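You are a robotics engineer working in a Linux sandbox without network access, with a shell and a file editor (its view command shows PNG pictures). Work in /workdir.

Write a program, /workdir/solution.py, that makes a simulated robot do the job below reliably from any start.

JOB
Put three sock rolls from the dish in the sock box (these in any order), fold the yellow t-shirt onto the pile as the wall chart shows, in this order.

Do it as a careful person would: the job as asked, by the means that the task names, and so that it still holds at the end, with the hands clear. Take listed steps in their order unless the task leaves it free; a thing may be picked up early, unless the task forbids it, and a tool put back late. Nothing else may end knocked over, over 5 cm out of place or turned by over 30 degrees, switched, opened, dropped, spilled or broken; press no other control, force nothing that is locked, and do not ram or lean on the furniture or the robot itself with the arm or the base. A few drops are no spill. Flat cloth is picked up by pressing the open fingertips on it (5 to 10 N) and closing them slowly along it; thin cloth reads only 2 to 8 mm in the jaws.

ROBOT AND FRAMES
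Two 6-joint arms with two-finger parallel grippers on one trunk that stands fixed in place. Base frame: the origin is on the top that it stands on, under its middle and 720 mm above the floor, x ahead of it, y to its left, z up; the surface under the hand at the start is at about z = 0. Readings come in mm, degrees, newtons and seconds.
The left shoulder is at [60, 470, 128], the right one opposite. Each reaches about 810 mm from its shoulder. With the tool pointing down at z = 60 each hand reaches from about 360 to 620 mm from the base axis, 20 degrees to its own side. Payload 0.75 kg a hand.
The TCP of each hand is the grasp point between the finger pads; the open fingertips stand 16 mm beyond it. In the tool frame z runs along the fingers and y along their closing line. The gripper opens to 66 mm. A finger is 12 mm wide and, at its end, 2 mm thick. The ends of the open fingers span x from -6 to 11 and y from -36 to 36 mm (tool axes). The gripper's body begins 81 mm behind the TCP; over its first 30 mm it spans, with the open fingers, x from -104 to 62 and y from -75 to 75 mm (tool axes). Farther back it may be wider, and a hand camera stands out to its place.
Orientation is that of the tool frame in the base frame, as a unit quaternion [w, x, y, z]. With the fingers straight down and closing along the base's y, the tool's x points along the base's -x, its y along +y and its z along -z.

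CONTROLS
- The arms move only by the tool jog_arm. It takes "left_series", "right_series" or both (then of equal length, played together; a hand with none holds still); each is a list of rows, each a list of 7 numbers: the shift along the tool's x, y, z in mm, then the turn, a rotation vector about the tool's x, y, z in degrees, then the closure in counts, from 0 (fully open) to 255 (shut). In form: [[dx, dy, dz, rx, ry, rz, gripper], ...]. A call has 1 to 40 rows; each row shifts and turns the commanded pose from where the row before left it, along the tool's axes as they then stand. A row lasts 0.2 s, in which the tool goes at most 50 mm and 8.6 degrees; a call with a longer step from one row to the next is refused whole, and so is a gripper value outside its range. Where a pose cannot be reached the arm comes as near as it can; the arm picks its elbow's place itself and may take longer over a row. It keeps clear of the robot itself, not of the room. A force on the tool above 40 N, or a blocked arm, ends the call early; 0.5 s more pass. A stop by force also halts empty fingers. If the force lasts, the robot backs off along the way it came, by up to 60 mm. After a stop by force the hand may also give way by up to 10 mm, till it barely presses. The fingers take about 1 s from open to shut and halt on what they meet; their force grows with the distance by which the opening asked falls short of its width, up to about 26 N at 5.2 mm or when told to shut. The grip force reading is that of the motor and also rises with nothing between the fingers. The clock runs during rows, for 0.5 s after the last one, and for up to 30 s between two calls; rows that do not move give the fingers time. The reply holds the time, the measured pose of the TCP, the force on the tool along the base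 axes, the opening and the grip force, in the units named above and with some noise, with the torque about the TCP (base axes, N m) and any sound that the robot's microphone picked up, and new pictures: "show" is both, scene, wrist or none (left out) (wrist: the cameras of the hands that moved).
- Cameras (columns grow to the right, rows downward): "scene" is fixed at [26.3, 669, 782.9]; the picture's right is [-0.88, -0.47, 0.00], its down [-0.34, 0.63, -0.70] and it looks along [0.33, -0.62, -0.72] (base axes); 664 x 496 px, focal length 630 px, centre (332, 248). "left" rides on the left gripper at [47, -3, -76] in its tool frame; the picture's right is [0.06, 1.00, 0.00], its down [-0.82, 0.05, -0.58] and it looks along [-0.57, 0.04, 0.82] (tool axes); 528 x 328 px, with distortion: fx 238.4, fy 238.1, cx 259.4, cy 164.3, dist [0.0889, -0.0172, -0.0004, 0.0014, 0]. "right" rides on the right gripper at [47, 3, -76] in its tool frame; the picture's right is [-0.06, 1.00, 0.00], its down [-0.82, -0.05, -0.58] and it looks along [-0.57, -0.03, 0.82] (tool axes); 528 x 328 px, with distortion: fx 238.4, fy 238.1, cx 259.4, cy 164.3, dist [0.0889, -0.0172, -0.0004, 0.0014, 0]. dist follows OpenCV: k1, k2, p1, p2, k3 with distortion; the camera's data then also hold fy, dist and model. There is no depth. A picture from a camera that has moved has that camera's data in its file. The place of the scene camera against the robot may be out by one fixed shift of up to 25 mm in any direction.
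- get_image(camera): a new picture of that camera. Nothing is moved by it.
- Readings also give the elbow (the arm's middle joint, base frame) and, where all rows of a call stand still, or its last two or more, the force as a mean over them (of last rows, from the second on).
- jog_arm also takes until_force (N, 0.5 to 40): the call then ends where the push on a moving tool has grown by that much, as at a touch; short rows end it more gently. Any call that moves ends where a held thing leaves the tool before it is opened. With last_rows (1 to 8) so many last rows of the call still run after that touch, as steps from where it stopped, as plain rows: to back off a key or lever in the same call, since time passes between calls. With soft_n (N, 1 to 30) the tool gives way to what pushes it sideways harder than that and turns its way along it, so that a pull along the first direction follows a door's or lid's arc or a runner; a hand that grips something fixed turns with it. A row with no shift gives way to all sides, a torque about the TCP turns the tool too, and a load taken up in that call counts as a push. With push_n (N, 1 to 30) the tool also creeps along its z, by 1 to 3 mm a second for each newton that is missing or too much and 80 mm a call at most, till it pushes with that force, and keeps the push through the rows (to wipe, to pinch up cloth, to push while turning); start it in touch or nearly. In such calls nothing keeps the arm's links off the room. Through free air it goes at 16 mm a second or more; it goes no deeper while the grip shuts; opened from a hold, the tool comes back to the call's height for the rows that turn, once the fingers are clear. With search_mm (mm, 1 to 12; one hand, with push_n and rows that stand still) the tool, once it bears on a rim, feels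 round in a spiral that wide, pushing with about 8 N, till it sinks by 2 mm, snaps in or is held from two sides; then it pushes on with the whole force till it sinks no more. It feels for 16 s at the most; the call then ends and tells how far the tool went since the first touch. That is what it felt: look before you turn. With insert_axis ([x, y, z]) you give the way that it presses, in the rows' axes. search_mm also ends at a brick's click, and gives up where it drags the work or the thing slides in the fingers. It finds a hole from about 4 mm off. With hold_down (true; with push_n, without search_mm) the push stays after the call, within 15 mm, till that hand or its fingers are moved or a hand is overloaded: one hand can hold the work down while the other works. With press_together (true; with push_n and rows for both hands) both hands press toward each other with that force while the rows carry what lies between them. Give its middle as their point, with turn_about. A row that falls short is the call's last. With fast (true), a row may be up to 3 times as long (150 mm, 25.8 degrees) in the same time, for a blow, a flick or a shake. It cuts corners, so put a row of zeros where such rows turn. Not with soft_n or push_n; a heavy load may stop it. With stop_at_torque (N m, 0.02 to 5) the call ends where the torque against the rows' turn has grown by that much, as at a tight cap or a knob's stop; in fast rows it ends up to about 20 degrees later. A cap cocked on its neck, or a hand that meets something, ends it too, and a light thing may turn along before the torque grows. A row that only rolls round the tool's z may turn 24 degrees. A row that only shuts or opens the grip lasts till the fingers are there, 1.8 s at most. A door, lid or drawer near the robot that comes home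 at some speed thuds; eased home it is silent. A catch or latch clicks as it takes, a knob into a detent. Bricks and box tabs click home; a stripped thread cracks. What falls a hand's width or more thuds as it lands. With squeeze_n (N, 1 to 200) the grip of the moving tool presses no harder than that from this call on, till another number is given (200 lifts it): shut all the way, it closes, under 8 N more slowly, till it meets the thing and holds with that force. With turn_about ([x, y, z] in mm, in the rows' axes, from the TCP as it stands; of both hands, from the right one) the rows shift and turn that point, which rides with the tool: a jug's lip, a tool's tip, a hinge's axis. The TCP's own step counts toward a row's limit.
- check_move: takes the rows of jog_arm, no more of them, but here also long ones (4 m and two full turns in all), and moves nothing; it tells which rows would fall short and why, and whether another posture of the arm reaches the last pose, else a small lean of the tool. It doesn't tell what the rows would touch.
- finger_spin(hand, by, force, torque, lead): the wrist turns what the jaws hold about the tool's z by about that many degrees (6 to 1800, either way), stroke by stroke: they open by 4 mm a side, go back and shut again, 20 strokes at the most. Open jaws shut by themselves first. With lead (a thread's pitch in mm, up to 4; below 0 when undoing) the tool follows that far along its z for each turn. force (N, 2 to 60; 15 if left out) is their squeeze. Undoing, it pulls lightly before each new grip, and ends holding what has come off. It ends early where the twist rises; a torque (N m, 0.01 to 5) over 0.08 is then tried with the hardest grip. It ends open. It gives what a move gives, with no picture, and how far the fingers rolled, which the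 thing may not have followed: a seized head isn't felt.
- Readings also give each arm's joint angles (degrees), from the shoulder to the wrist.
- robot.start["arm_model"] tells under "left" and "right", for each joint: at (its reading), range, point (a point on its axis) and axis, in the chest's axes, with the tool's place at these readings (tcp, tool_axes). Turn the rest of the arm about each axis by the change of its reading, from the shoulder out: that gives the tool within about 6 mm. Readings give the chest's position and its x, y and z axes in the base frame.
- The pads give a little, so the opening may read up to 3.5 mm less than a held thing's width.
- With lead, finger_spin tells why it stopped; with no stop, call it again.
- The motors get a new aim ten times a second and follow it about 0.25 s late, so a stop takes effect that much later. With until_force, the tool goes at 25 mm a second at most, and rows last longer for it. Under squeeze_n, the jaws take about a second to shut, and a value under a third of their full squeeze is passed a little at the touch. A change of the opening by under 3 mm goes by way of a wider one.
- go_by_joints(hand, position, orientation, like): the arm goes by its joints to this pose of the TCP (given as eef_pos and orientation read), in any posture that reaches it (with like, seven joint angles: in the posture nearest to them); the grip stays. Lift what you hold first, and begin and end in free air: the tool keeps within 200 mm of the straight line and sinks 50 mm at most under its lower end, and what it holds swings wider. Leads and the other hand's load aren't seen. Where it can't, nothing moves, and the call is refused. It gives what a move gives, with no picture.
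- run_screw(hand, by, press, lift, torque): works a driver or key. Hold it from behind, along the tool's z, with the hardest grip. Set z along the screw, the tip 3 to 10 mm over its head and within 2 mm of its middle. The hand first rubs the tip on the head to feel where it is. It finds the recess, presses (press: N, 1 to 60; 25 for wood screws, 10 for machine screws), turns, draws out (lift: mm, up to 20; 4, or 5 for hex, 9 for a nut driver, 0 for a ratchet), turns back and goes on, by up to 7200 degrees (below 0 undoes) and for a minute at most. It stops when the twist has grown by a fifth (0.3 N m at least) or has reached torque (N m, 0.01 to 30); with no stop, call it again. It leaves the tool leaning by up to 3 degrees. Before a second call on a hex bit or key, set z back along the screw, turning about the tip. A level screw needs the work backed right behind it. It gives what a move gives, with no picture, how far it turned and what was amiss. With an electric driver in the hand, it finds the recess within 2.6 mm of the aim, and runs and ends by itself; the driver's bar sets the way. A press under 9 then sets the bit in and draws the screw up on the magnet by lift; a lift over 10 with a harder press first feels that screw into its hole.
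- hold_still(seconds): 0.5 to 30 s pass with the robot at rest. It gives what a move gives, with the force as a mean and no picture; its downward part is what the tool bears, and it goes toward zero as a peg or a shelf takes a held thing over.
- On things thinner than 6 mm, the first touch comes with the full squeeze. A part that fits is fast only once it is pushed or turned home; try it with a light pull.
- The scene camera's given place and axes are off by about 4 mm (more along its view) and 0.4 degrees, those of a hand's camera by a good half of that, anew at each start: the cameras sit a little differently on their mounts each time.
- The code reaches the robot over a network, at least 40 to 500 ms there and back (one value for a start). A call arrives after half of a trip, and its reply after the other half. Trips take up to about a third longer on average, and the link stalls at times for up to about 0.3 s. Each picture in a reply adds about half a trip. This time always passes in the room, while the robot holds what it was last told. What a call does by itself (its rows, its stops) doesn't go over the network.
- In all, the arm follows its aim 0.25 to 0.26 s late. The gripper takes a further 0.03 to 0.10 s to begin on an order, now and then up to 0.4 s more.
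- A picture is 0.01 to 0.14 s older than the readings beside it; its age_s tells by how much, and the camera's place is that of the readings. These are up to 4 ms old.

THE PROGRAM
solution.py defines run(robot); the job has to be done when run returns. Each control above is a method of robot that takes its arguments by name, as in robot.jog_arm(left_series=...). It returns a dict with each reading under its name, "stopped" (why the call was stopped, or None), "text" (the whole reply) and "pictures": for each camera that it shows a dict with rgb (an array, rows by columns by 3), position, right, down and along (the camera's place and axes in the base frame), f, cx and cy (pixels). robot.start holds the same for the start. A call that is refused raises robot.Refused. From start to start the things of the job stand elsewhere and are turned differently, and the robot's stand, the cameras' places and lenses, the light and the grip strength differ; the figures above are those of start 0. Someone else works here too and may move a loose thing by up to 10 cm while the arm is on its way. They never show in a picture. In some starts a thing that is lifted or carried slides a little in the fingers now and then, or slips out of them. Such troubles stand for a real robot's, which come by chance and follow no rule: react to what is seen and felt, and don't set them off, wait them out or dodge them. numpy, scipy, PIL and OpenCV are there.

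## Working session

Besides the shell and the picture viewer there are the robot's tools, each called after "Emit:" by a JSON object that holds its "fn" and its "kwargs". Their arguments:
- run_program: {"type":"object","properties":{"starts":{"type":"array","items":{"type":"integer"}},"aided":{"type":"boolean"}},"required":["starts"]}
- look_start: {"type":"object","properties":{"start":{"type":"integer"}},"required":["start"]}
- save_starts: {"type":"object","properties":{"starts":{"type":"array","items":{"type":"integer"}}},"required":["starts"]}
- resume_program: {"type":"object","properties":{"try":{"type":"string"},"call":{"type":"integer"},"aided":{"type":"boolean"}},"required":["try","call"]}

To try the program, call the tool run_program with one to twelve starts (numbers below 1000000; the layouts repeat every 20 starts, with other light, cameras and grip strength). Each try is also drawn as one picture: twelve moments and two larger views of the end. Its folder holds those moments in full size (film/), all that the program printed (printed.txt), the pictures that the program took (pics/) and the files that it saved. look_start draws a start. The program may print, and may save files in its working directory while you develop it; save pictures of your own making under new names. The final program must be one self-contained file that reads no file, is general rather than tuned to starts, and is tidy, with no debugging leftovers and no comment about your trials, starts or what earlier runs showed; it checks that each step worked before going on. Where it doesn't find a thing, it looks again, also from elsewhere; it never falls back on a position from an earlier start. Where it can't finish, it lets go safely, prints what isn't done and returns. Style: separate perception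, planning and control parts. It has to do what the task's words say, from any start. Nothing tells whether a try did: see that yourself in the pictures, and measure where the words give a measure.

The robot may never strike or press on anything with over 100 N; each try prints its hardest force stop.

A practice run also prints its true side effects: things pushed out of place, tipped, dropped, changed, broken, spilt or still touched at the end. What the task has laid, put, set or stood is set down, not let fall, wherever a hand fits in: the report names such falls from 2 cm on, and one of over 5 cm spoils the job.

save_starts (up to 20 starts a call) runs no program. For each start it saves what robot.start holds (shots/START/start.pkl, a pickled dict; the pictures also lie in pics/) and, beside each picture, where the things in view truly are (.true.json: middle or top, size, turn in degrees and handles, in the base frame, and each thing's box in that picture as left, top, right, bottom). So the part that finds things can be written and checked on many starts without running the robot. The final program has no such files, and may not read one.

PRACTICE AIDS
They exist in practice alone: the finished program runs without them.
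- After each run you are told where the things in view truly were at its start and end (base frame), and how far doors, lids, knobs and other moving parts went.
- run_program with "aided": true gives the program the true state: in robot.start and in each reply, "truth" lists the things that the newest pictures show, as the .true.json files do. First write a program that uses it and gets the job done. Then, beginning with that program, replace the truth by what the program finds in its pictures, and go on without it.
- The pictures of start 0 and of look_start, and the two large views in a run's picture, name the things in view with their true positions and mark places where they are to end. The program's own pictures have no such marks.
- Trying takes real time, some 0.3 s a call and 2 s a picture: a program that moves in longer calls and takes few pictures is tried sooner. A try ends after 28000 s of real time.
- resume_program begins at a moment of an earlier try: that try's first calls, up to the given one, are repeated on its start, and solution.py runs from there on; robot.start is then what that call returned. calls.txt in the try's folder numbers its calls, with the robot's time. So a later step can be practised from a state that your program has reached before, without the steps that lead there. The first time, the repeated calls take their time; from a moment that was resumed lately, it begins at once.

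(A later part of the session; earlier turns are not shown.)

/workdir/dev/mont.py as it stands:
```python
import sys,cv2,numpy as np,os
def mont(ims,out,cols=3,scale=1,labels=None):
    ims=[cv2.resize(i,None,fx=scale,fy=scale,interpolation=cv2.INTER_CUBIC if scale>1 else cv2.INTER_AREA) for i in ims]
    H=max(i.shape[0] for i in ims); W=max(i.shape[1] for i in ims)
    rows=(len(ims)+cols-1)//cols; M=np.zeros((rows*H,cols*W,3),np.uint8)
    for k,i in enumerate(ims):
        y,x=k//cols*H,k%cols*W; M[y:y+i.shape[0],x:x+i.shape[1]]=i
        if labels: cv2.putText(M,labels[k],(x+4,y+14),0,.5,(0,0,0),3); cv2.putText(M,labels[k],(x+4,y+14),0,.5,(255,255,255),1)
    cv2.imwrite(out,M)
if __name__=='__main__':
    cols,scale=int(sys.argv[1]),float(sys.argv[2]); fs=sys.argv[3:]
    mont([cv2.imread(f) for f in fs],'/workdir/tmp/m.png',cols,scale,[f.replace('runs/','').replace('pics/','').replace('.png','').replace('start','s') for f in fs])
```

Emit:
{"fn": "run_program", "kwargs": {"starts": [1,2,3,6,8,13], "aided": true}}

```text
start 1: the program ran to its end; ended at 34 s after 12 calls; force stops 0; side effects: none; picture: runs/003_start1/film.png
truly, at the start (base frame, mm): sock roll middle [456.0, 254.0, 22.0], turned -73.0 degrees; sock box top [271.0, 333.0, 4.0], turned -93.0 degrees; sock roll middle [432.0, 396.0, 22.0], turned -87.0 degrees; sock roll middle [444.0, 325.0, 22.0], turned -80.0 degrees; small yellow t-shirt middle [288.0, -51.0, 32.0], its own corners (two of the hem, then the upper outer ends) [[209.0, -55.0, 1.0], [281.0, -47.0, 1.0], [337.0, -149.0, 1.0], [233.0, 26.0, 1.0]], the middle of its top edge [372.0, -73.0, 5.0], 21% lying open; folded pink t-shirt middle [399.0, -445.0, 31.0], turned -72.0 degrees; folded blue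 t-shirt middle [412.0, -445.0, 10.0], turned -75.0 degrees; sock box middle [271.0, 333.0, 28.0], turned -93.0 degrees; dish middle [444.0, 325.0, 8.0], turned -80.0 degrees
truly, at the end (base frame, mm): sock roll middle [456.0, 254.0, 22.0], turned -73.0 degrees; sock box top [271.0, 333.0, 4.0], turned -93.0 degrees; sock roll middle [432.0, 396.0, 22.0], turned -87.0 degrees; sock roll middle [444.0, 325.0, 22.0], turned -80.0 degrees; small yellow t-shirt middle [288.0, -51.0, 32.0], its own corners (two of the hem, then the upper outer ends) [[209.0, -55.0, 1.0], [281.0, -47.0, 1.0], [337.0, -149.0, 1.0], [233.0, 26.0, 1.0]], the middle of its top edge [372.0, -73.0, 5.0], 21% lying open; sock box middle [271.0, 333.0, 28.0], turned -93.0 degrees; folded pink t-shirt middle [399.0, -445.0, 31.0], turned -72.0 degrees; dish middle [444.0, 325.0, 8.0], turned -80.0 degrees; folded blue t-shirt middle [412.0, -445.0, 10.0], turned -75.0 degrees
s': [[217.0, 49.0, 4.0], [187.0, 0.0, 4.0], [336.0, -168.0, 8.0], [387.0, -95.0, 2.0]], 'top_z': 111.0, 'own_corners': [[209.0, -55.0, 1.0], [281.0, -47.0, 1.0], [337.0, -149.0, 1.0], [233.0, 26.0, 1.0]], 'lies_open': 0.21, 'neck': [372.0, -73.0, 5.0]}, {'name': 'folded pink t-shirt', 'centre': [399.0, -445.0, 31.0], 'size': [189.0, 229.0, 21.0], 'yaw': -72.0, 'tilt': 0, 'foot_top_z': [21.0, 42.0]}, {'name': 'folded blue t-shirt', 'centre': [412.0, -445.0, 10.0], 'size': [189.0, 229.0, 21.0], 'yaw': -75.0, 'tilt': 0, 'foot_top_z': [-2.0, 22.0]}, {'name': 'sock box', 'centre': [271.0, 333.0, 28.0], 'size': [220.0, 130.0, 55.0], 'yaw': -93.0, 'tilt': 0, 'foot_top_z': [0.0, 55.0]}, {'name': 'dish', 'centre': [444.0, 325.0, 8.0], 'size': [230.0, 110.0, 16.0], 'yaw': -80.0, 'tilt': 0, 'foot_top_z': [0.0, 16.0]}], 'pictures': {}}
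1 v t 2.5 real 3.0 None | l [329.0, 331.3, 201.4] e[-1.   1.3  1.4] F[-0.2, 0.6, 3.7] w66.0 | r [331.5, -329.0, 197.8] e[ 1.5  1.  -2.2] F[5.5, 3.4, 2.8] w66.0
2 v t 5.2 real 6.1 None | l [329.5, 330.7, 200.0] e[-0.5  0.7  0. ] F[-3.1, 1.7, -1.5] w66.0 | r [331.5, -328.7, 197.7] e[ 1.5  1.3 -2.3] F[3.0, 0.7, 0.5] w66.0
3 v t 9.4 real 10.5 None | l [399.2, 330.2, 199.1] e[-0.8  0.2 -0.9] F[-5.1, 2.7, -2.2] w66.0 | r [398.4, -330.6, 200.7] e[-1.6 -0.6  0.7] F[-6.9, -1.8, -3.7] w66.0
4 v t 11.6 real 12.8 None | l [299.5, 202.0, 300.6] e[-0.5  2.   0.6] F[-4.9, 5.5, -4.7] w66.0 | r [297.6, -201.4, 298.0] e[-2.4 -1.4 -2. ] F[-5.0, -5.6, -6.4] w66.0
5 v t 14.6 real 15.5 None | l [299.3, 199.8, 300.3] e[-0.7 -0.2  0.3] F[-0.2, 0.1, 0.6] w66.0 | r [298.0, -200.7, 299.4] e[-2.  -0.7 -0.6] F[-2.1, -4.1, -3.8] w66.0
6 v t 17.8 real 18.8 None | l [252.6, 198.3, 243.8] e[ 2.6 -1.7 -6.2] F[3.8, -4.8, 2.2] w66.0 | r [252.0, -198.3, 246.2] e[ 2.   1.7 -3.8] F[3.1, 5.3, 3.7] w66.0
7 v t 19.9 real 21.6 None | l [448.9, 200.3, 248.5] e[-1.1  0.3 -1.5] F[-6.4, 5.5, -4.7] w66.0 | r [447.3, -201.2, 249.6] e[-2.7 -1.2 -0.4] F[-8.3, -5.5, -4.7] w66.0
8 v t 22.5 real 24.4 None | l [355.0, 245.8, 318.0] e[  5.   -4.2 -12. ] F[-0.8, 0.9, -3.2] w66.0 | r [354.3, -246.4, 318.2] e[  4.3   3.6 -11.8] F[0.9, 0.2, -3.9] w66.0
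9 v t 28.1 real 29.1 None | l [352.8, 326.7, 443.0] e[ 2.8 -3.3 -7. ] F[0.9, 0.9, -4.6] w66.0 | r [351.0, -327.9, 442.0] e[ 1.   2.1 -8. ] F[-0.2, -0.6, -3.6] w66.0
10 v t 33.4 real 33.6 None | l [331.0, 330.5, 203.1] e[1.  0.5 3.1] F[-0.2, -0.5, 2.5] w66.0 | r [330.4, -330.1, 204.6] e[ 0.4 -0.1  4.6] F[0.4, 1.0, 3.4] w66.0
wall 4308.038001298904

start 2: the program ran to its end; ended at 38 s after 12 calls; force stops 0; side effects: none; picture: runs/003_start2/film.png
truly, at the start (base frame, mm): sock roll middle [430.0, 243.0, 22.0], turned -92.0 degrees; sock box top [285.0, 340.0, 4.0], turned -90.0 degrees; sock roll middle [442.0, 314.0, 22.0], turned -99.0 degrees; sock roll middle [454.0, 385.0, 22.0], turned -106.0 degrees; small yellow t-shirt middle [282.0, -69.0, 32.0], its own corners (two of the hem, then the upper outer ends) [[361.0, -65.0, 1.0], [289.0, -73.0, 1.0], [233.0, 29.0, 1.0], [337.0, -146.0, 1.0]], the middle of its top edge [198.0, -47.0, 5.0], 20% lying open; folded pink t-shirt middle [282.0, -434.0, 31.0], turned -93.0 degrees; folded blue t-shirt middle [287.0, -448.0, 10.0], turned -97.0 degrees; sock box middle [285.0, 340.0, 28.0], turned -90.0 degrees; dish middle [442.0, 314.0, 8.0], turned -99.0 degrees
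truly, at the end (base frame, mm): sock roll middle [430.0, 243.0, 22.0], turned -92.0 degrees; sock box top [285.0, 340.0, 4.0], turned -90.0 degrees; sock roll middle [442.0, 314.0, 22.0], turned -99.0 degrees; sock roll middle [454.0, 385.0, 22.0], turned -106.0 degrees; small yellow t-shirt middle [282.0, -69.0, 32.0], its own corners (two of the hem, then the upper outer ends) [[361.0, -65.0, 1.0], [289.0, -73.0, 1.0], [233.0, 29.0, 1.0], [337.0, -146.0, 1.0]], the middle of its top edge [198.0, -47.0, 5.0], 20% lying open; sock box middle [285.0, 340.0, 28.0], turned -90.0 degrees; folded pink t-shirt middle [282.0, -434.0, 31.0], turned -93.0 degrees; folded blue t-shirt middle [287.0, -448.0, 10.0], turned -97.0 degrees; dish middle [442.0, 314.0, 8.0], turned -99.0 degrees
s': [[234.0, 48.0, 8.0], [183.0, -25.0, 2.0], [353.0, -169.0, 4.0], [383.0, -120.0, 4.0]], 'top_z': 111.0, 'own_corners': [[361.0, -65.0, 1.0], [289.0, -73.0, 1.0], [233.0, 29.0, 1.0], [337.0, -146.0, 1.0]], 'lies_open': 0.2, 'neck': [198.0, -47.0, 5.0]}, {'name': 'folded pink t-shirt', 'centre': [282.0, -434.0, 31.0], 'size': [189.0, 229.0, 21.0], 'yaw': -93.0, 'tilt': 0, 'foot_top_z': [21.0, 42.0]}, {'name': 'folded blue t-shirt', 'centre': [287.0, -448.0, 10.0], 'size': [189.0, 229.0, 21.0], 'yaw': -97.0, 'tilt': 0, 'foot_top_z': [-2.0, 22.0]}, {'name': 'sock box', 'centre': [285.0, 340.0, 28.0], 'size': [220.0, 130.0, 55.0], 'yaw': -90.0, 'tilt': 0, 'foot_top_z': [0.0, 55.0]}, {'name': 'dish', 'centre': [442.0, 314.0, 8.0], 'size': [230.0, 110.0, 16.0], 'yaw': -99.0, 'tilt': 0, 'foot_top_z': [0.0, 16.0]}], 'pictures': {}}
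1 v t 2.8 real 3.8 None | l [332.5, 330.6, 202.3] e[2.5 0.6 2.3] F[1.0, -0.2, 3.2] w66.0 | r [333.0, -329.7, 197.2] e[ 3.   0.3 -2.8] F[5.9, 2.5, 2.5] w66.0
2 v t 6.0 real 7.6 None | l [331.3, 329.5, 200.6] e[ 1.3 -0.5  0.6] F[1.5, -0.3, 0.8] w66.0 | r [332.5, -330.0, 196.9] e[ 2.5  0.  -3.1] F[4.7, 1.9, 1.5] w66.0
3 v t 10.6 real 11.8 None | l [398.3, 330.5, 199.3] e[-1.7  0.5 -0.7] F[-4.4, 1.1, -2.6] w66.0 | r [397.7, -330.4, 201.1] e[-2.3 -0.4  1.1] F[-6.9, -3.3, -3.2] w66.0
4 v t 13.2 real 14.8 None | l [298.5, 202.7, 299.1] e[-1.5  2.7 -0.9] F[-3.4, 4.9, -4.4] w66.0 | r [297.4, -200.8, 299.1] e[-2.6 -0.8 -0.9] F[-5.1, -5.4, -6.6] w66.0
5 v t 16.6 real 18.0 None | l [298.6, 201.3, 299.8] e[-1.4  1.3 -0.2] F[-2.4, 2.1, -1.9] w66.0 | r [298.5, -199.8, 299.2] e[-1.5  0.2 -0.8] F[-3.2, -3.5, -2.6] w66.0
6 v t 20.2 real 21.9 None | l [251.3, 199.1, 245.4] e[ 1.3 -0.9 -4.6] F[3.6, -5.2, 2.8] w66.0 | r [251.9, -197.6, 246.8] e[ 1.9  2.4 -3.2] F[3.4, 4.9, 3.7] w66.0
7 v t 22.9 real 24.7 None | l [449.3, 199.2, 250.5] e[-0.7 -0.8  0.5] F[-7.5, 5.0, -5.2] w66.0 | r [446.4, -199.1, 248.1] e[-3.6  0.9 -1.9] F[-7.8, -5.1, -4.7] w66.0
8 v t 25.9 real 27.7 None | l [355.8, 247.3, 319.3] e[  5.8  -2.7 -10.7] F[-0.7, 0.2, -2.2] w66.0 | r [353.2, -246.1, 318.9] e[  3.2   3.9 -11.1] F[-1.4, -1.3, -4.1] w66.0
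9 v t 32.0 real 33.7 None | l [353.3, 327.5, 443.8] e[ 3.3 -2.5 -6.2] F[-0.5, -1.0, -4.0] w66.0 | r [352.8, -327.5, 442.6] e[ 2.8  2.5 -7.4] F[0.6, -0.2, -5.0] w66.0
10 v t 37.8 real 38.8 None | l [330.4, 330.1, 204.0] e[0.4 0.1 4. ] F[0.6, -0.2, 3.2] w66.0 | r [332.1, -329.8, 205.3] e[2.1 0.2 5.3] F[1.1, -0.2, 3.7] w66.0
wall 4316.701015472412

start 3: the program ran to its end; ended at 32 s after 12 calls; force stops 0; side effects: none; picture: runs/003_start3/film.png
truly, at the start (base frame, mm): sock roll middle [466.0, 246.0, 22.0], turned -82.0 degrees; sock box top [277.0, 336.0, 4.0], turned -96.0 degrees; sock roll middle [463.0, 390.0, 22.0], turned -96.0 degrees; sock roll middle [464.0, 318.0, 22.0], turned -89.0 degrees; small yellow t-shirt middle [288.0, -51.0, 32.0], its own corners (two of the hem, then the upper outer ends) [[209.0, -55.0, 1.0], [281.0, -47.0, 1.0], [337.0, -149.0, 1.0], [233.0, 26.0, 1.0]], the middle of its top edge [372.0, -73.0, 5.0], 21% lying open; folded pink t-shirt middle [420.0, -439.0, 31.0], turned -95.0 degrees; folded blue t-shirt middle [430.0, -453.0, 10.0], turned -98.0 degrees; sock box middle [277.0, 336.0, 28.0], turned -96.0 degrees; dish middle [464.0, 318.0, 8.0], turned -89.0 degrees
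truly, at the end (base frame, mm): sock roll middle [466.0, 246.0, 22.0], turned -82.0 degrees; sock box top [277.0, 336.0, 4.0], turned -96.0 degrees; sock roll middle [463.0, 390.0, 22.0], turned -96.0 degrees; sock roll middle [464.0, 318.0, 22.0], turned -89.0 degrees; small yellow t-shirt middle [288.0, -51.0, 32.0], its own corners (two of the hem, then the upper outer ends) [[209.0, -55.0, 1.0], [281.0, -47.0, 1.0], [337.0, -149.0, 1.0], [233.0, 26.0, 1.0]], the middle of its top edge [372.0, -73.0, 5.0], 21% lying open; sock box middle [277.0, 336.0, 28.0], turned -96.0 degrees; folded pink t-shirt middle [420.0, -439.0, 31.0], turned -95.0 degrees; dish middle [464.0, 318.0, 8.0], turned -89.0 degrees; folded blue t-shirt middle [430.0, -453.0, 10.0], turned -98.0 degrees
ers': [[217.0, 49.0, 4.0], [187.0, 0.0, 4.0], [336.0, -168.0, 8.0], [387.0, -95.0, 2.0]], 'top_z': 111.0, 'own_corners': [[209.0, -55.0, 1.0], [281.0, -47.0, 1.0], [337.0, -149.0, 1.0], [233.0, 26.0, 1.0]], 'lies_open': 0.21, 'neck': [372.0, -73.0, 5.0]}, {'name': 'folded pink t-shirt', 'centre': [420.0, -439.0, 31.0], 'size': [189.0, 229.0, 21.0], 'yaw': -95.0, 'tilt': 0, 'foot_top_z': [21.0, 42.0]}, {'name': 'folded blue t-shirt', 'centre': [430.0, -453.0, 10.0], 'size': [189.0, 229.0, 21.0], 'yaw': -98.0, 'tilt': 0, 'foot_top_z': [-2.0, 22.0]}, {'name': 'sock box', 'centre': [277.0, 336.0, 28.0], 'size': [220.0, 130.0, 55.0], 'yaw': -96.0, 'tilt': 0, 'foot_top_z': [0.0, 55.0]}, {'name': 'dish', 'centre': [464.0, 318.0, 8.0], 'size': [230.0, 110.0, 16.0], 'yaw': -89.0, 'tilt': 0, 'foot_top_z': [0.0, 16.0]}], 'pictures': {}}
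1 v t 2.0 real 2.6 None | l [329.5, 329.5, 202.3] e[-0.5 -0.5  2.3] F[3.5, -1.7, 3.4] w66.0 | r [335.5, -330.2, 195.9] e[ 5.5 -0.2 -4.1] F[5.1, 1.6, 0.7] w66.0
2 v t 4.7 real 6.2 None | l [330.4, 329.8, 200.5] e[ 0.4 -0.2  0.5] F[3.7, -1.7, 2.9] w66.0 | r [333.5, -329.8, 195.5] e[ 3.5  0.2 -4.5] F[5.3, 2.1, 1.3] w66.0
3 v t 8.8 real 10.1 None | l [397.4, 329.3, 200.2] e[-2.6 -0.7  0.2] F[-6.5, 1.5, -3.3] w66.0 | r [397.7, -331.3, 200.5] e[-2.3 -1.3  0.5] F[-6.9, -1.2, -2.6] w66.0
4 v t 10.9 real 12.9 None | l [301.5, 198.6, 298.1] e[ 1.5 -1.4 -1.9] F[-3.3, 7.3, -5.8] w66.0 | r [299.0, -203.4, 298.1] e[-1.  -3.4 -1.9] F[-4.5, -5.4, -5.8] w66.0
5 v t 13.8 real 15.7 None | l [300.8, 198.6, 299.2] e[ 0.8 -1.4 -0.8] F[1.4, -2.0, 1.9] w66.0 | r [299.2, -200.0, 298.2] e[-0.8  0.  -1.8] F[-4.6, -5.8, -5.6] w66.0
6 v t 16.9 real 19.1 None | l [252.1, 199.2, 245.8] e[ 2.1 -0.8 -4.2] F[3.8, -3.5, 3.1] w66.0 | r [251.9, -197.0, 245.6] e[ 1.9  3.  -4.4] F[3.0, 4.8, 3.9] w66.0
7 v t 19.0 real 21.8 None | l [450.3, 197.5, 250.0] e[ 0.3 -2.5  0. ] F[-8.2, 4.1, -5.0] w66.0 | r [447.9, -197.5, 250.5] e[-2.1  2.5  0.5] F[-7.9, -4.2, -4.4] w66.0
8 v t 21.5 real 24.4 None | l [355.8, 246.7, 319.8] e[  5.8  -3.3 -10.2] F[-0.6, 0.7, -5.7] w66.0 | r [353.8, -244.8, 319.7] e[  3.8   5.2 -10.3] F[-1.5, -1.4, -5.6] w66.0
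9 v t 27.0 real 29.2 None | l [354.6, 329.8, 443.7] e[ 4.6 -0.2 -6.3] F[0.7, 0.7, -4.5] w66.0 | r [352.0, -327.7, 443.3] e[ 2.   2.3 -6.7] F[0.7, 1.0, -2.3] w66.0
10 v t 32.3 real 33.6 None | l [330.5, 330.2, 204.1] e[0.5 0.2 4.1] F[1.5, -0.6, 3.6] w66.0 | r [329.9, -329.0, 204.3] e[-0.1  1.   4.3] F[1.0, 0.1, 4.1] w66.0
wall 4308.214733839035

start 6: the program ran to its end; ended at 41 s after 12 calls; force stops 0; side effects: none; picture: runs/003_start6/film.png
truly, at the start (base frame, mm): sock roll middle [442.0, 262.0, 22.0], turned -93.0 degrees; sock box top [285.0, 340.0, 4.0], turned -90.0 degrees; sock roll middle [454.0, 333.0, 22.0], turned -100.0 degrees; sock roll middle [467.0, 404.0, 22.0], turned -107.0 degrees; small yellow t-shirt middle [288.0, -51.0, 32.0], its own corners (two of the hem, then the upper outer ends) [[209.0, -55.0, 1.0], [281.0, -47.0, 1.0], [337.0, -149.0, 1.0], [233.0, 26.0, 1.0]], the middle of its top edge [372.0, -73.0, 5.0], 21% lying open; folded pink t-shirt middle [431.0, -452.0, 31.0], turned -83.0 degrees; folded blue t-shirt middle [444.0, -454.0, 10.0], turned -85.0 degrees; sock box middle [285.0, 340.0, 28.0], turned -90.0 degrees; dish middle [454.0, 333.0, 8.0], turned -100.0 degrees
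truly, at the end (base frame, mm): sock roll middle [442.0, 262.0, 22.0], turned -93.0 degrees; sock box top [285.0, 340.0, 4.0], turned -90.0 degrees; sock roll middle [454.0, 333.0, 22.0], turned -100.0 degrees; sock roll middle [467.0, 404.0, 22.0], turned -107.0 degrees; small yellow t-shirt middle [288.0, -51.0, 32.0], its own corners (two of the hem, then the upper outer ends) [[209.0, -55.0, 1.0], [281.0, -47.0, 1.0], [337.0, -149.0, 1.0], [233.0, 26.0, 1.0]], the middle of its top edge [372.0, -73.0, 5.0], 21% lying open; sock box middle [285.0, 340.0, 28.0], turned -90.0 degrees; dish middle [454.0, 333.0, 8.0], turned -100.0 degrees; folded pink t-shirt middle [431.0, -452.0, 31.0], turned -83.0 degrees; folded blue t-shirt middle [444.0, -454.0, 10.0], turned -85.0 degrees
rners': [[217.0, 49.0, 4.0], [187.0, 0.0, 4.0], [336.0, -168.0, 8.0], [387.0, -95.0, 2.0]], 'top_z': 111.0, 'own_corners': [[209.0, -55.0, 1.0], [281.0, -47.0, 1.0], [337.0, -149.0, 1.0], [233.0, 26.0, 1.0]], 'lies_open': 0.21, 'neck': [372.0, -73.0, 5.0]}, {'name': 'folded pink t-shirt', 'centre': [431.0, -452.0, 31.0], 'size': [189.0, 229.0, 21.0], 'yaw': -83.0, 'tilt': 0, 'foot_top_z': [21.0, 42.0]}, {'name': 'folded blue t-shirt', 'centre': [444.0, -454.0, 10.0], 'size': [189.0, 229.0, 21.0], 'yaw': -85.0, 'tilt': 0, 'foot_top_z': [-2.0, 22.0]}, {'name': 'sock box', 'centre': [285.0, 340.0, 28.0], 'size': [220.0, 130.0, 55.0], 'yaw': -90.0, 'tilt': 0, 'foot_top_z': [0.0, 55.0]}, {'name': 'dish', 'centre': [454.0, 333.0, 8.0], 'size': [230.0, 110.0, 16.0], 'yaw': -100.0, 'tilt': 0, 'foot_top_z': [0.0, 16.0]}], 'pictures': {}}
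1 v t 3.0 real 3.5 None | l [333.3, 328.9, 206.7] e[ 3.3 -1.1  6.7] F[0.4, -1.2, 3.7] w66.0 | r [331.9, -329.2, 196.5] e[ 1.9  0.8 -3.5] F[3.6, 2.2, 0.4] w66.0
2 v t 6.4 real 7.2 None | l [331.5, 329.8, 201.1] e[ 1.5 -0.2  1.1] F[0.8, -1.2, 1.5] w66.0 | r [331.6, -329.6, 196.4] e[ 1.6  0.4 -3.6] F[4.8, 2.4, 1.4] w66.0
3 v t 11.3 real 11.5 None | l [397.3, 330.7, 199.9] e[-2.7  0.7 -0.1] F[-6.0, 1.9, -1.6] w66.0 | r [396.8, -331.0, 200.2] e[-3.2 -1.   0.2] F[-5.6, -3.5, -2.3] w66.0
4 v t 14.1 real 14.4 None | l [298.4, 203.9, 298.6] e[-1.6  3.9 -1.4] F[-5.4, 6.6, -5.6] w66.0 | r [301.4, -200.3, 298.6] e[ 1.4 -0.3 -1.4] F[-3.4, -4.4, -4.6] w66.0
5 v t 17.7 real 17.9 None | l [298.6, 201.2, 299.5] e[-1.4  1.2 -0.5] F[-4.3, 4.7, -5.3] w66.0 | r [300.3, -199.4, 298.7] e[ 0.3  0.6 -1.3] F[2.2, 1.7, 2.2] w66.0
6 v t 21.6 real 21.6 None | l [253.3, 196.9, 245.7] e[ 3.3 -3.1 -4.3] F[2.6, -5.5, 2.9] w66.0 | r [252.0, -198.4, 243.8] e[ 2.   1.6 -6.2] F[3.5, 3.8, 2.9] w66.0
7 v t 24.4 real 24.9 None | l [449.1, 200.5, 246.5] e[-0.9  0.5 -3.5] F[-8.3, 5.0, -5.4] w66.0 | r [446.5, -199.1, 249.7] e[-3.5  0.9 -0.3] F[-8.4, -5.1, -5.1] w66.0
8 v t 27.7 real 28.0 None | l [354.7, 247.2, 320.1] e[ 4.7 -2.8 -9.9] F[-1.0, 1.1, -5.1] w66.0 | r [354.7, -245.8, 317.0] e[  4.7   4.2 -13. ] F[-0.5, 0.6, -3.4] w66.0
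9 v t 34.0 real 33.3 None | l [354.0, 328.7, 442.6] e[ 4.  -1.3 -7.4] F[0.7, 0.9, -3.8] w66.0 | r [352.0, -328.3, 445.1] e[ 2.   1.7 -4.9] F[0.3, -1.0, -3.5] w66.0
10 v t 40.0 real 38.1 None | l [330.0, 328.7, 203.4] e[ 0.  -1.3  3.4] F[-1.1, 0.5, 0.9] w66.0 | r [330.5, -329.8, 204.8] e[0.5 0.2 4.8] F[1.0, -0.1, 3.1] w66.0
wall 4314.135988473892

start 8: the program ran to its end; ended at 32 s after 12 calls; force stops 0; side effects: none; picture: runs/003_start8/film.png
truly, at the start (base frame, mm): sock roll middle [463.0, 388.0, 22.0], turned -100.0 degrees; sock box top [278.0, 325.0, 4.0], turned -92.0 degrees; sock roll middle [460.0, 317.0, 22.0], turned -93.0 degrees; sock roll middle [456.0, 245.0, 22.0], turned -86.0 degrees; small yellow t-shirt middle [282.0, -69.0, 32.0], its own corners (two of the hem, then the upper outer ends) [[361.0, -65.0, 1.0], [289.0, -73.0, 1.0], [233.0, 29.0, 1.0], [337.0, -146.0, 1.0]], the middle of its top edge [198.0, -47.0, 5.0], 20% lying open; folded pink t-shirt middle [397.0, -453.0, 31.0], turned -113.0 degrees; folded blue t-shirt middle [402.0, -460.0, 10.0], turned -116.0 degrees; sock box middle [278.0, 325.0, 28.0], turned -92.0 degrees; dish middle [460.0, 317.0, 8.0], turned -93.0 degrees
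truly, at the end (base frame, mm): sock roll middle [463.0, 388.0, 22.0], turned -100.0 degrees; sock box top [278.0, 325.0, 4.0], turned -92.0 degrees; sock roll middle [460.0, 317.0, 22.0], turned -93.0 degrees; sock roll middle [456.0, 245.0, 22.0], turned -86.0 degrees; small yellow t-shirt middle [282.0, -69.0, 32.0], its own corners (two of the hem, then the upper outer ends) [[361.0, -65.0, 1.0], [289.0, -73.0, 1.0], [233.0, 29.0, 1.0], [337.0, -146.0, 1.0]], the middle of its top edge [198.0, -47.0, 5.0], 20% lying open; sock box middle [278.0, 325.0, 28.0], turned -92.0 degrees; folded pink t-shirt middle [397.0, -453.0, 31.0], turned -113.0 degrees; dish middle [460.0, 317.0, 8.0], turned -93.0 degrees; folded blue t-shirt middle [402.0, -460.0, 10.0], turned -116.0 degrees
[[234.0, 48.0, 8.0], [183.0, -25.0, 2.0], [353.0, -169.0, 4.0], [383.0, -120.0, 4.0]], 'top_z': 111.0, 'own_corners': [[361.0, -65.0, 1.0], [289.0, -73.0, 1.0], [233.0, 29.0, 1.0], [337.0, -146.0, 1.0]], 'lies_open': 0.2, 'neck': [198.0, -47.0, 5.0]}, {'name': 'folded pink t-shirt', 'centre': [397.0, -453.0, 31.0], 'size': [189.0, 229.0, 21.0], 'yaw': -113.0, 'tilt': 0, 'foot_top_z': [21.0, 42.0]}, {'name': 'folded blue t-shirt', 'centre': [402.0, -460.0, 10.0], 'size': [189.0, 229.0, 21.0], 'yaw': -116.0, 'tilt': 0, 'foot_top_z': [-2.0, 22.0]}, {'name': 'sock box', 'centre': [278.0, 325.0, 28.0], 'size': [220.0, 130.0, 55.0], 'yaw': -92.0, 'tilt': 0, 'foot_top_z': [0.0, 55.0]}, {'name': 'dish', 'centre': [460.0, 317.0, 8.0], 'size': [230.0, 110.0, 16.0], 'yaw': -93.0, 'tilt': 0, 'foot_top_z': [0.0, 16.0]}], 'pictures': {}}
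1 v t 1.9 real 2.8 None | l [329.5, 332.3, 204.1] e[-0.5  2.3  4.1] F[0.8, 0.3, 3.1] w66.0 | r [330.8, -331.0, 196.9] e[ 0.8 -1.  -3.1] F[4.9, 1.7, 1.7] w66.0
2 v t 4.5 real 5.9 None | l [330.1, 330.5, 201.5] e[0.1 0.5 1.5] F[0.6, -0.3, 1.1] w66.0 | r [330.7, -330.9, 197.1] e[ 0.7 -0.9 -2.9] F[1.7, 0.0, 0.4] w66.0
3 v t 8.6 real 9.6 None | l [398.4, 330.4, 200.9] e[-1.6  0.4  0.9] F[-6.3, 1.9, -2.2] w66.0 | r [398.6, -329.8, 200.5] e[-1.4  0.2  0.5] F[-5.8, -1.6, -2.8] w66.0
4 v t 10.6 real 12.0 None | l [299.6, 201.5, 301.9] e[-0.4  1.5  1.9] F[-4.3, 4.7, -4.2] w66.0 | r [296.7, -201.5, 300.3] e[-3.3 -1.5  0.3] F[-3.4, -4.2, -6.0] w66.0
5 v t 13.5 real 14.8 None | l [299.7, 199.8, 301.3] e[-0.3 -0.2  1.3] F[-3.5, 3.9, -3.9] w66.0 | r [298.7, -199.3, 299.8] e[-1.3  0.7 -0.2] F[-4.3, -4.7, -5.1] w66.0
6 v t 16.5 real 17.9 None | l [252.1, 197.4, 245.0] e[ 2.1 -2.6 -5. ] F[4.2, -4.7, 3.4] w66.0 | r [252.1, -198.7, 244.3] e[ 2.1  1.3 -5.7] F[3.4, 4.3, 2.6] w66.0
7 v t 18.5 real 20.4 None | l [447.0, 197.9, 248.9] e[-3.  -2.1 -1.1] F[-7.7, 4.8, -3.3] w66.0 | r [449.6, -200.1, 250.9] e[-0.4 -0.1  0.9] F[-6.3, -4.4, -4.2] w66.0
8 v t 21.0 real 23.1 None | l [356.1, 244.9, 317.5] e[  6.1  -5.1 -12.5] F[2.0, -2.8, -0.8] w66.0 | r [354.4, -246.0, 318.1] e[  4.4   4.  -11.9] F[0.1, 0.3, -3.3] w66.0
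9 v t 26.4 real 27.4 None | l [353.8, 328.3, 443.3] e[ 3.8 -1.7 -6.7] F[0.1, -0.2, -4.5] w66.0 | r [352.1, -327.4, 443.8] e[ 2.1  2.6 -6.2] F[0.7, -0.2, -3.9] w66.0
10 v t 31.6 real 31.9 None | l [332.0, 329.4, 204.0] e[ 2.  -0.6  4. ] F[-0.9, 0.0, 3.2] w66.0 | r [329.7, -329.8, 202.9] e[-0.3  0.2  2.9] F[-1.4, -1.0, 1.2] w66.0
wall 4308.2709839344025

start 13: the program ran to its end; ended at 39 s after 12 calls; force stops 0; side effects: none; picture: runs/003_start13/film.png
truly, at the start (base frame, mm): sock roll middle [430.0, 248.0, 22.0], turned -84.0 degrees; sock box top [284.0, 287.0, 4.0], turned -88.0 degrees; sock roll middle [431.0, 320.0, 22.0], turned -91.0 degrees; sock roll middle [432.0, 392.0, 22.0], turned -98.0 degrees; small yellow t-shirt middle [282.0, -69.0, 32.0], its own corners (two of the hem, then the upper outer ends) [[361.0, -65.0, 1.0], [289.0, -73.0, 1.0], [233.0, 29.0, 1.0], [337.0, -146.0, 1.0]], the middle of its top edge [198.0, -47.0, 5.0], 20% lying open; folded pink t-shirt middle [432.0, -445.0, 31.0], turned -89.0 degrees; folded blue t-shirt middle [443.0, -453.0, 10.0], turned -92.0 degrees; sock box middle [284.0, 287.0, 28.0], turned -88.0 degrees; dish middle [431.0, 320.0, 8.0], turned -91.0 degrees
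truly, at the end (base frame, mm): sock roll middle [430.0, 248.0, 22.0], turned -84.0 degrees; sock box top [284.0, 287.0, 4.0], turned -88.0 degrees; sock roll middle [431.0, 320.0, 22.0], turned -91.0 degrees; sock roll middle [432.0, 392.0, 22.0], turned -98.0 degrees; small yellow t-shirt middle [282.0, -69.0, 32.0], its own corners (two of the hem, then the upper outer ends) [[361.0, -65.0, 1.0], [289.0, -73.0, 1.0], [233.0, 29.0, 1.0], [337.0, -146.0, 1.0]], the middle of its top edge [198.0, -47.0, 5.0], 20% lying open; sock box middle [284.0, 287.0, 28.0], turned -88.0 degrees; dish middle [431.0, 320.0, 8.0], turned -91.0 degrees; folded pink t-shirt middle [432.0, -445.0, 31.0], turned -89.0 degrees; folded blue t-shirt middle [443.0, -453.0, 10.0], turned -92.0 degrees
ers': [[234.0, 48.0, 8.0], [183.0, -25.0, 2.0], [353.0, -169.0, 4.0], [383.0, -120.0, 4.0]], 'top_z': 111.0, 'own_corners': [[361.0, -65.0, 1.0], [289.0, -73.0, 1.0], [233.0, 29.0, 1.0], [337.0, -146.0, 1.0]], 'lies_open': 0.2, 'neck': [198.0, -47.0, 5.0]}, {'name': 'folded pink t-shirt', 'centre': [432.0, -445.0, 31.0], 'size': [189.0, 229.0, 21.0], 'yaw': -89.0, 'tilt': 0, 'foot_top_z': [21.0, 42.0]}, {'name': 'folded blue t-shirt', 'centre': [443.0, -453.0, 10.0], 'size': [189.0, 229.0, 21.0], 'yaw': -92.0, 'tilt': 0, 'foot_top_z': [-2.0, 22.0]}, {'name': 'sock box', 'centre': [284.0, 287.0, 28.0], 'size': [220.0, 130.0, 55.0], 'yaw': -88.0, 'tilt': 0, 'foot_top_z': [0.0, 55.0]}, {'name': 'dish', 'centre': [431.0, 320.0, 8.0], 'size': [230.0, 110.0, 16.0], 'yaw': -91.0, 'tilt': 0, 'foot_top_z': [0.0, 16.0]}], 'pictures': {}}
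1 v t 2.8 real 3.6 None | l [331.5, 330.7, 203.6] e[1.5 0.7 3.6] F[0.5, 0.7, 4.0] w66.1 | r [331.6, -328.8, 196.7] e[ 1.6  1.2 -3.3] F[5.5, 1.4, 1.4] w66.1
2 v t 6.1 real 7.5 None | l [330.4, 329.6, 202.1] e[ 0.4 -0.4  2.1] F[1.3, -0.6, 1.8] w66.1 | r [331.1, -328.5, 196.1] e[ 1.1  1.5 -3.9] F[4.9, 3.1, 0.6] w66.1
3 v t 10.9 real 11.9 None | l [399.2, 329.9, 200.1] e[-0.8 -0.1  0.1] F[-6.4, 2.3, -3.5] w66.1 | r [398.8, -330.6, 200.9] e[-1.2 -0.6  0.9] F[-5.0, -1.8, -3.4] w66.1
4 v t 13.6 real 14.9 None | l [301.7, 199.0, 299.4] e[ 1.7 -1.  -0.6] F[-3.3, 5.2, -6.3] w66.1 | r [299.2, -201.2, 299.1] e[-0.8 -1.2 -0.9] F[-3.8, -4.5, -5.0] w66.1
5 v t 17.1 real 18.3 None | l [301.3, 198.5, 298.9] e[ 1.3 -1.5 -1.1] F[1.6, -2.4, 2.9] w66.1 | r [298.5, -199.7, 299.3] e[-1.5  0.3 -0.7] F[-1.0, -0.3, -0.4] w66.1
6 v t 20.9 real 22.7 None | l [251.8, 198.1, 245.9] e[ 1.8 -1.9 -4.1] F[2.7, -5.0, 3.9] w66.1 | r [252.1, -197.4, 243.9] e[ 2.1  2.6 -6.1] F[2.7, 5.4, 2.9] w66.1
7 v t 23.7 real 25.6 None | l [448.1, 199.4, 247.5] e[-1.9 -0.6 -2.5] F[-7.6, 4.4, -5.1] w66.1 | r [448.9, -200.4, 250.2] e[-1.1 -0.4  0.2] F[-8.0, -4.7, -4.3] w66.1
8 v t 26.8 real 28.5 None | l [355.6, 247.6, 318.8] e[  5.6  -2.4 -11.2] F[-0.6, 0.7, -4.8] w66.1 | r [353.9, -245.6, 317.3] e[  3.9   4.4 -12.7] F[-0.1, -0.1, -4.2] w66.1
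9 v t 33.0 real 34.1 None | l [353.4, 328.7, 442.0] e[ 3.4 -1.3 -8. ] F[1.1, 0.8, -4.0] w66.1 | r [353.1, -327.7, 441.2] e[ 3.1  2.3 -8.8] F[0.7, -0.3, -3.3] w66.1
10 v t 38.9 real 39.3 None | l [331.0, 330.2, 203.3] e[1.  0.2 3.3] F[0.6, 0.1, 3.1] w66.1 | r [330.5, -330.7, 204.1] e[ 0.5 -0.7  4.1] F[1.1, 0.3, 2.5] w66.1
wall 4313.8725254535675
```

```bash
cd /workdir; grep wall runs/003*/printed.txt; head -4 runs/003_start1/printed.txt
```

```text
runs/003_start1/printed.txt:wall 4274.39665055275
runs/003_start1/printed.txt:wall 4308.038001298904
runs/003_start13/printed.txt:wall 4274.606083393097
runs/003_start13/printed.txt:wall 4313.8725254535675
runs/003_start2/printed.txt:wall 4277.897097826004
runs/003_start2/printed.txt:wall 4316.701015472412
runs/003_start3/printed.txt:wall 4274.607928276062
runs/003_start3/printed.txt:wall 4308.214733839035
runs/003_start6/printed.txt:wall 4275.992546081543
runs/003_start6/printed.txt:wall 4314.135988473892
runs/003_start8/printed.txt:wall 4276.3799793720245
runs/003_start8/printed.txt:wall 4308.2709839344025
0 start t 0.0 real 0.0 None | l [346.4, 484.9, 336.2] e[0. 0. 0.] F[0.1, 0.2, 0.4] w66.0 | r [395.8, -470.1, 204.1] e[0. 0. 0.] F[-0.1, -1.2, -0.2] w66.0
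wall 4274.39665055275
{'stopped': None, 'text': 'every row is in reach', 'every row is in reach': '', 'truth': [{'name': 'sock roll', 'centre': [456.0, 254.0, 22.0], 'size': [40.0, 64.0, 35.0], 'yaw': -73.0, 'tilt': 0, 'foot_top_z': [4.0, 39.0]}, {'name': 'sock box', 'top': [271.0, 333.0, 4.0], 'size': [214.0, 124.0], 'yaw': -93.0}, {'name': 'sock roll', 'centre': [432.0, 396.0, 22.0], 'size': [40.0, 64.0, 35.0], 'yaw': -87.0, 'tilt': 0, 'foot_top_z': [4.0, 39.0]}, {'name': 'sock roll', 'centre': [444.0, 325.0, 22.0], 'size': [40.0, 64.0, 35.0], 'yaw': -80.0, 'tilt': 0, 'foot_top_z': [4.0, 39.0]}, {'name': 'small yellow t-shirt', 'centre': [288.0, -51.0, 32.0], 'corners': [[217.0, 49.0, 4.0], [187.0, 0.0, 4.0], [336.0, -168.0, 8.0], [387.0, -95.0, 2.0]], 'top_z': 111.0, 'own_corners': [[209.0, -55.0, 1.0], [281.0, -47.0, 1.0], [337.0, -149.0, 1.0], [233.0, 26.0, 1.0]], 'lies_open': 0.21, 'neck': [372.0, -73.0, 5.0]}, {'name': 'folded pink t-shirt', 'centre': [399.0, -445.0, 31.0], 'size': [189.0, 229.0, 21.0], 'yaw': -72.0, 'tilt': 0, 'foot_top_z': [21.0, 42.0]}, {'name': 'folded blue t-shirt', 'centre': [412.0, -445.0, 10.0], 'size': [189.0, 229.0, 21.0], 'yaw': -75.0, 'tilt': 0, 'foot_top_z': [-2.0, 22.0]}, {'name': 'sock box', 'centre': [271.0, 333.0, 28.0], 'size': [220.0, 130.0, 55.0], 'yaw': -93.0, 'tilt': 0, 'foot_top_z': [0.0, 55.0]}, {'name': 'dish', 'centre': [444.0, 325.0, 8.0], 'size': [230.0, 110.0, 16.0], 'yaw': -80.0, 'tilt': 0, 'foot_top_z': [0.0, 16.0]}], 'pictures': {}}
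{'stopped': None, 'text': 'right hand would fall short: row 1 (row 1: the arm is stretched; short by 697.0 mm and 0.0 degrees; no clear posture reaches the last pose from here)', 'right hand would fall short': 'row 1 (row 1: the arm is stretched; short by 697.0 mm and 0.0 degrees; no clear posture reaches the last pose from here)', 'truth': [{'name': 'sock roll', 'centre': [456.0, 254.0, 22.0], 'size': [40.0, 64.0, 35.0], 'yaw': -73.0, 'tilt': 0, 'foot_top_z': [4.0, 39.0]}, {'name': 'sock box', 'top': [271.0, 333.0, 4.0], 'size': [214.0, 124.0], 'yaw': -93.0}, {'name': 'sock roll', 'centre': [432.0, 396.0, 22.0], 'size': [40.0, 64.0, 35.0], 'yaw': -87.0, 'tilt': 0, 'foot_top_z': [4.0, 39.0]}, {'name': 'sock roll', 'centre': [444.0, 325.0, 22.0], 'size': [40.0, 64.0, 35.0], 'yaw': -80.0, 'tilt': 0, 'foot_top_z': [4.0, 39.0]}, {'name': 'small yellow t-shirt', 'centre': [288.0, -51.0, 32.0], 'corners': [[217.0, 49.0, 4.0], [187.0, 0.0, 4.0], [336.0, -168.0, 8.0], [387.0, -95.0, 2.0]], 'top_z': 111.0, 'own_corners': [[209.0, -55.0, 1.0], [281.0, -47.0, 1.0], [337.0, -149.0, 1.0], [233.0, 26.0, 1.0]], 'lies_open': 0.21, 'neck': [372.0, -73.0, 5.0]}, {'name': 'folded pink t-shirt', 'centre': [399.0, -445.0, 31.0], 'size': [189.0, 229.0, 21.0], 'yaw': -72.0, 'tilt': 0, 'foot_top_z': [21.0, 42.0]}, {'name': 'folded blue t-shirt', 'centre': [412.0, -445.0, 10.0], 'size': [189.0, 229.0, 21.0], 'yaw': -75.0, 'tilt': 0, 'foot_top_z': [-2.0, 22.0]}, {'name': 'sock box', 'centre': [271.0, 333.0, 28.0], 'size': [220.0, 130.0, 55.0], 'yaw': -93.0, 'tilt': 0, 'foot_top_z': [0.0, 55.0]}, {'name': 'dish', 'centre': [444.0, 325.0, 8.0], 'size': [230.0, 110.0, 16.0], 'yaw': -80.0, 'tilt': 0, 'foot_top_z': [0.0, 16.0]}], 'pictures': {}}
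```

```bash
cd /workdir; python3 dev/mont.py 4 0.8 runs/003_start13/pics/0{03,04,06,07,08,11}_left.png runs/003_start13/pics/0{03,04,06,07,08,11}_right.png
cat > dev/util.py <<'EOF'
import pickle,numpy as np,cv2
from scipy.spatial.transform import Rotation as Rot
def load(d):
    L=[]
    with open(d+'/log.pkl','rb') as f:
        while True:
            try: L.append(pickle.load(f))
            except Exception: break
    return L
def q2R(q): return Rot.from_quat([q[1],q[2],q[3],q[0]]).as_matrix()
def camR(p): return np.array([p['right'],p['down'],p['along']]).T
def K(p): return np.array([[p['f'],0,p['cx']],[0,p.get('fy',p['f']),p['cy']],[0,0,1.]])
def D(p): return np.array(p.get('dist',np.zeros(5)),float)
def rays(p,uv):
    n=cv2.undistortPoints(np.asarray(uv,float).reshape(-1,1,2),K(p),D(p)).reshape(-1,2)
    d=np.c_[n,np.ones(len(n))]; return d/np.linalg.norm(d,axis=1)[:,None]
EOF
cat > tmp/c1.py <<'EOF'
import sys; sys.path.insert(0,'dev')
from util import *
np.set_printoptions(precision=1,suppress=True,linewidth=200)
for s in [1,2,3,6,8,13]:
    L=load(f'runs/003_start{s}')
    socks=np.array(sorted([t['centre'] for t in L[0]['truth'] if t['name']=='sock roll'],key=lambda c:c[1]))
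    out=[]
    for i,r in enumerate(L):
        p=r['pictures']['left']; hsv=cv2.cvtColor(p['rgb'],cv2.COLOR_RGB2HSV)
        m=((hsv[...,0]<6)|(hsv[...,0]>172))&(hsv[...,1]>140)&(hsv[...,2]>45)
        n,lab,st,ce=cv2.connectedComponentsWithStats(cv2.morphologyEx(m.astype(np.uint8),cv2.MORPH_OPEN,np.ones((3,3))))
        k=[j for j in range(1,n) if st[j,4]>150]
        if len(k)!=3 or st[k,4].min()<0.6*st[k,4].max(): continue
        d=rays(p,ce[k])@camR(p).T; P=p['position']+d*((22-p['position'][2])/d[:,2])[:,None]
        P=P[np.argsort(P[:,1])]
        a=P[2]-P[0]; b=socks[2]-socks[0]
        out.append(f"{i}:{(P-socks).mean(0)[:2]} s{np.linalg.norm(a)/np.linalg.norm(b):.2f} y{np.degrees(np.arctan2(a[1],a[0])-np.arctan2(b[1],b[0])):.1f}")
    print(s,*out)
EOF
python3 tmp/c1.py
```

```text
1 0:[-8.2  2.5] s0.98 y0.9 1:[-8.6  8.4] s0.98 y2.7 2:[-8.4  5.6] s1.00 y-4.0 8:[-7.3 12.2] s1.00 y0.9 9:[-15.    8.6] s0.98 y0.7 10:[-7.8  8.1] s0.98 y2.3
2 0:[ 9.8 27. ] s0.99 y-1.0 2:[ 6.6 11.9] s1.01 y-5.0 4:[26.1 18.5] s1.03 y-4.2 5:[24.2 19.1] s1.06 y-1.6 8:[13.5 20.4] s1.02 y-0.3 9:[13.5 26.2] s0.99 y0.6
3 0:[ 1.4 -2. ] s0.98 y-0.5 2:[-1.7 -0.3] s1.00 y-3.3 3:[ 1.2 -6.5] s0.90 y-3.1 5:[ 3.3 -2.4] s0.99 y-0.5 8:[-0.3 -3.9] s0.98 y-0.4 9:[1.8 3.9] s0.98 y-0.5
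6 0:[-16.9 -14.4] s0.97 y2.2 2:[-10.4 -12.6] s1.00 y0.2 4:[-18.4 -10.2] s0.93 y-3.9 5:[-20.2 -14.8] s0.96 y2.0 8:[-14.3 -10.4] s0.98 y1.2 9:[ -6.2 -19.8] s0.99 y0.4
8 0:[13.1 -9.2] s1.01 y1.9 2:[ 4.  -7.2] s1.03 y-1.3 3:[ 7.5 -8.8] s0.96 y-0.1 5:[ -0.9 -14.9] s0.99 y2.5 8:[  3.8 -11.7] s1.00 y1.7 9:[ 11.2 -17.6] s1.02 y1.4
13 0:[2.1 2.7] s0.98 y1.3 1:[-3.8  2.6] s0.99 y6.0 5:[-3.2  1.1] s0.98 y0.9 8:[-2.9  3.3] s0.99 y2.7 9:[-1.6 -7.3] s0.99 y2.5 10:[-3.5  3. ] s1.00 y6.0[ WARN:0@0.031] global loadsave.cpp:275 findDecoder imread_('runs/003_start13/pics/008_left.png'): can't open/read file: check file path/integrity
[ WARN:0@0.031] global loadsave.cpp:275 findDecoder imread_('runs/003_start13/pics/011_left.png'): can't open/read file: check file path/integrity
[ WARN:0@0.053] global loadsave.cpp:275 findDecoder imread_('runs/003_start13/pics/008_right.png'): can't open/read file: check file path/integrity
[ WARN:0@0.053] global loadsave.cpp:275 findDecoder imread_('runs/003_start13/pics/011_right.png'): can't open/read file: check file path/integrity
Traceback (most recent call last):
  File "/workdir/dev/mont.py", line 12, in <module>
    mont([cv2.imread(f) for f in fs],'/workdir/tmp/m.png',cols,scale,[f.replace('runs/','').replace('pics/','').replace('.png','').replace('start','s') for f in fs])
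    ~~~~^^^^^^^^^^^^^^^^^^^^^^^^^^^^^^^^^^^^^^^^^^^^^^^^^^^^^^^^^^^^^^^^^^^^^^^^^^^^^^^^^^^^^^^^^^^^^^^^^^^^^^^^^^^^^^^^^^^^^^^^^^^^^^^^^^^^^^^^^^^^^^^^^^^^^^^^^^^^^
  File "/workdir/dev/mont.py", line 3, in mont
    ims=[cv2.resize(i,None,fx=scale,fy=scale,interpolation=cv2.INTER_CUBIC if scale>1 else cv2.INTER_AREA) for i in ims]
         ~~~~~~~~~~^^^^^^^^^^^^^^^^^^^^^^^^^^^^^^^^^^^^^^^^^^^^^^^^^^^^^^^^^^^^^^^^^^^^^^^^^^^^^^^^^^^^^^^
cv2.error: OpenCV(4.12.0) /io/opencv/modules/imgproc/src/resize.cpp:4208: error: (-215:Assertion failed) !ssize.empty() in function 'resize'
```

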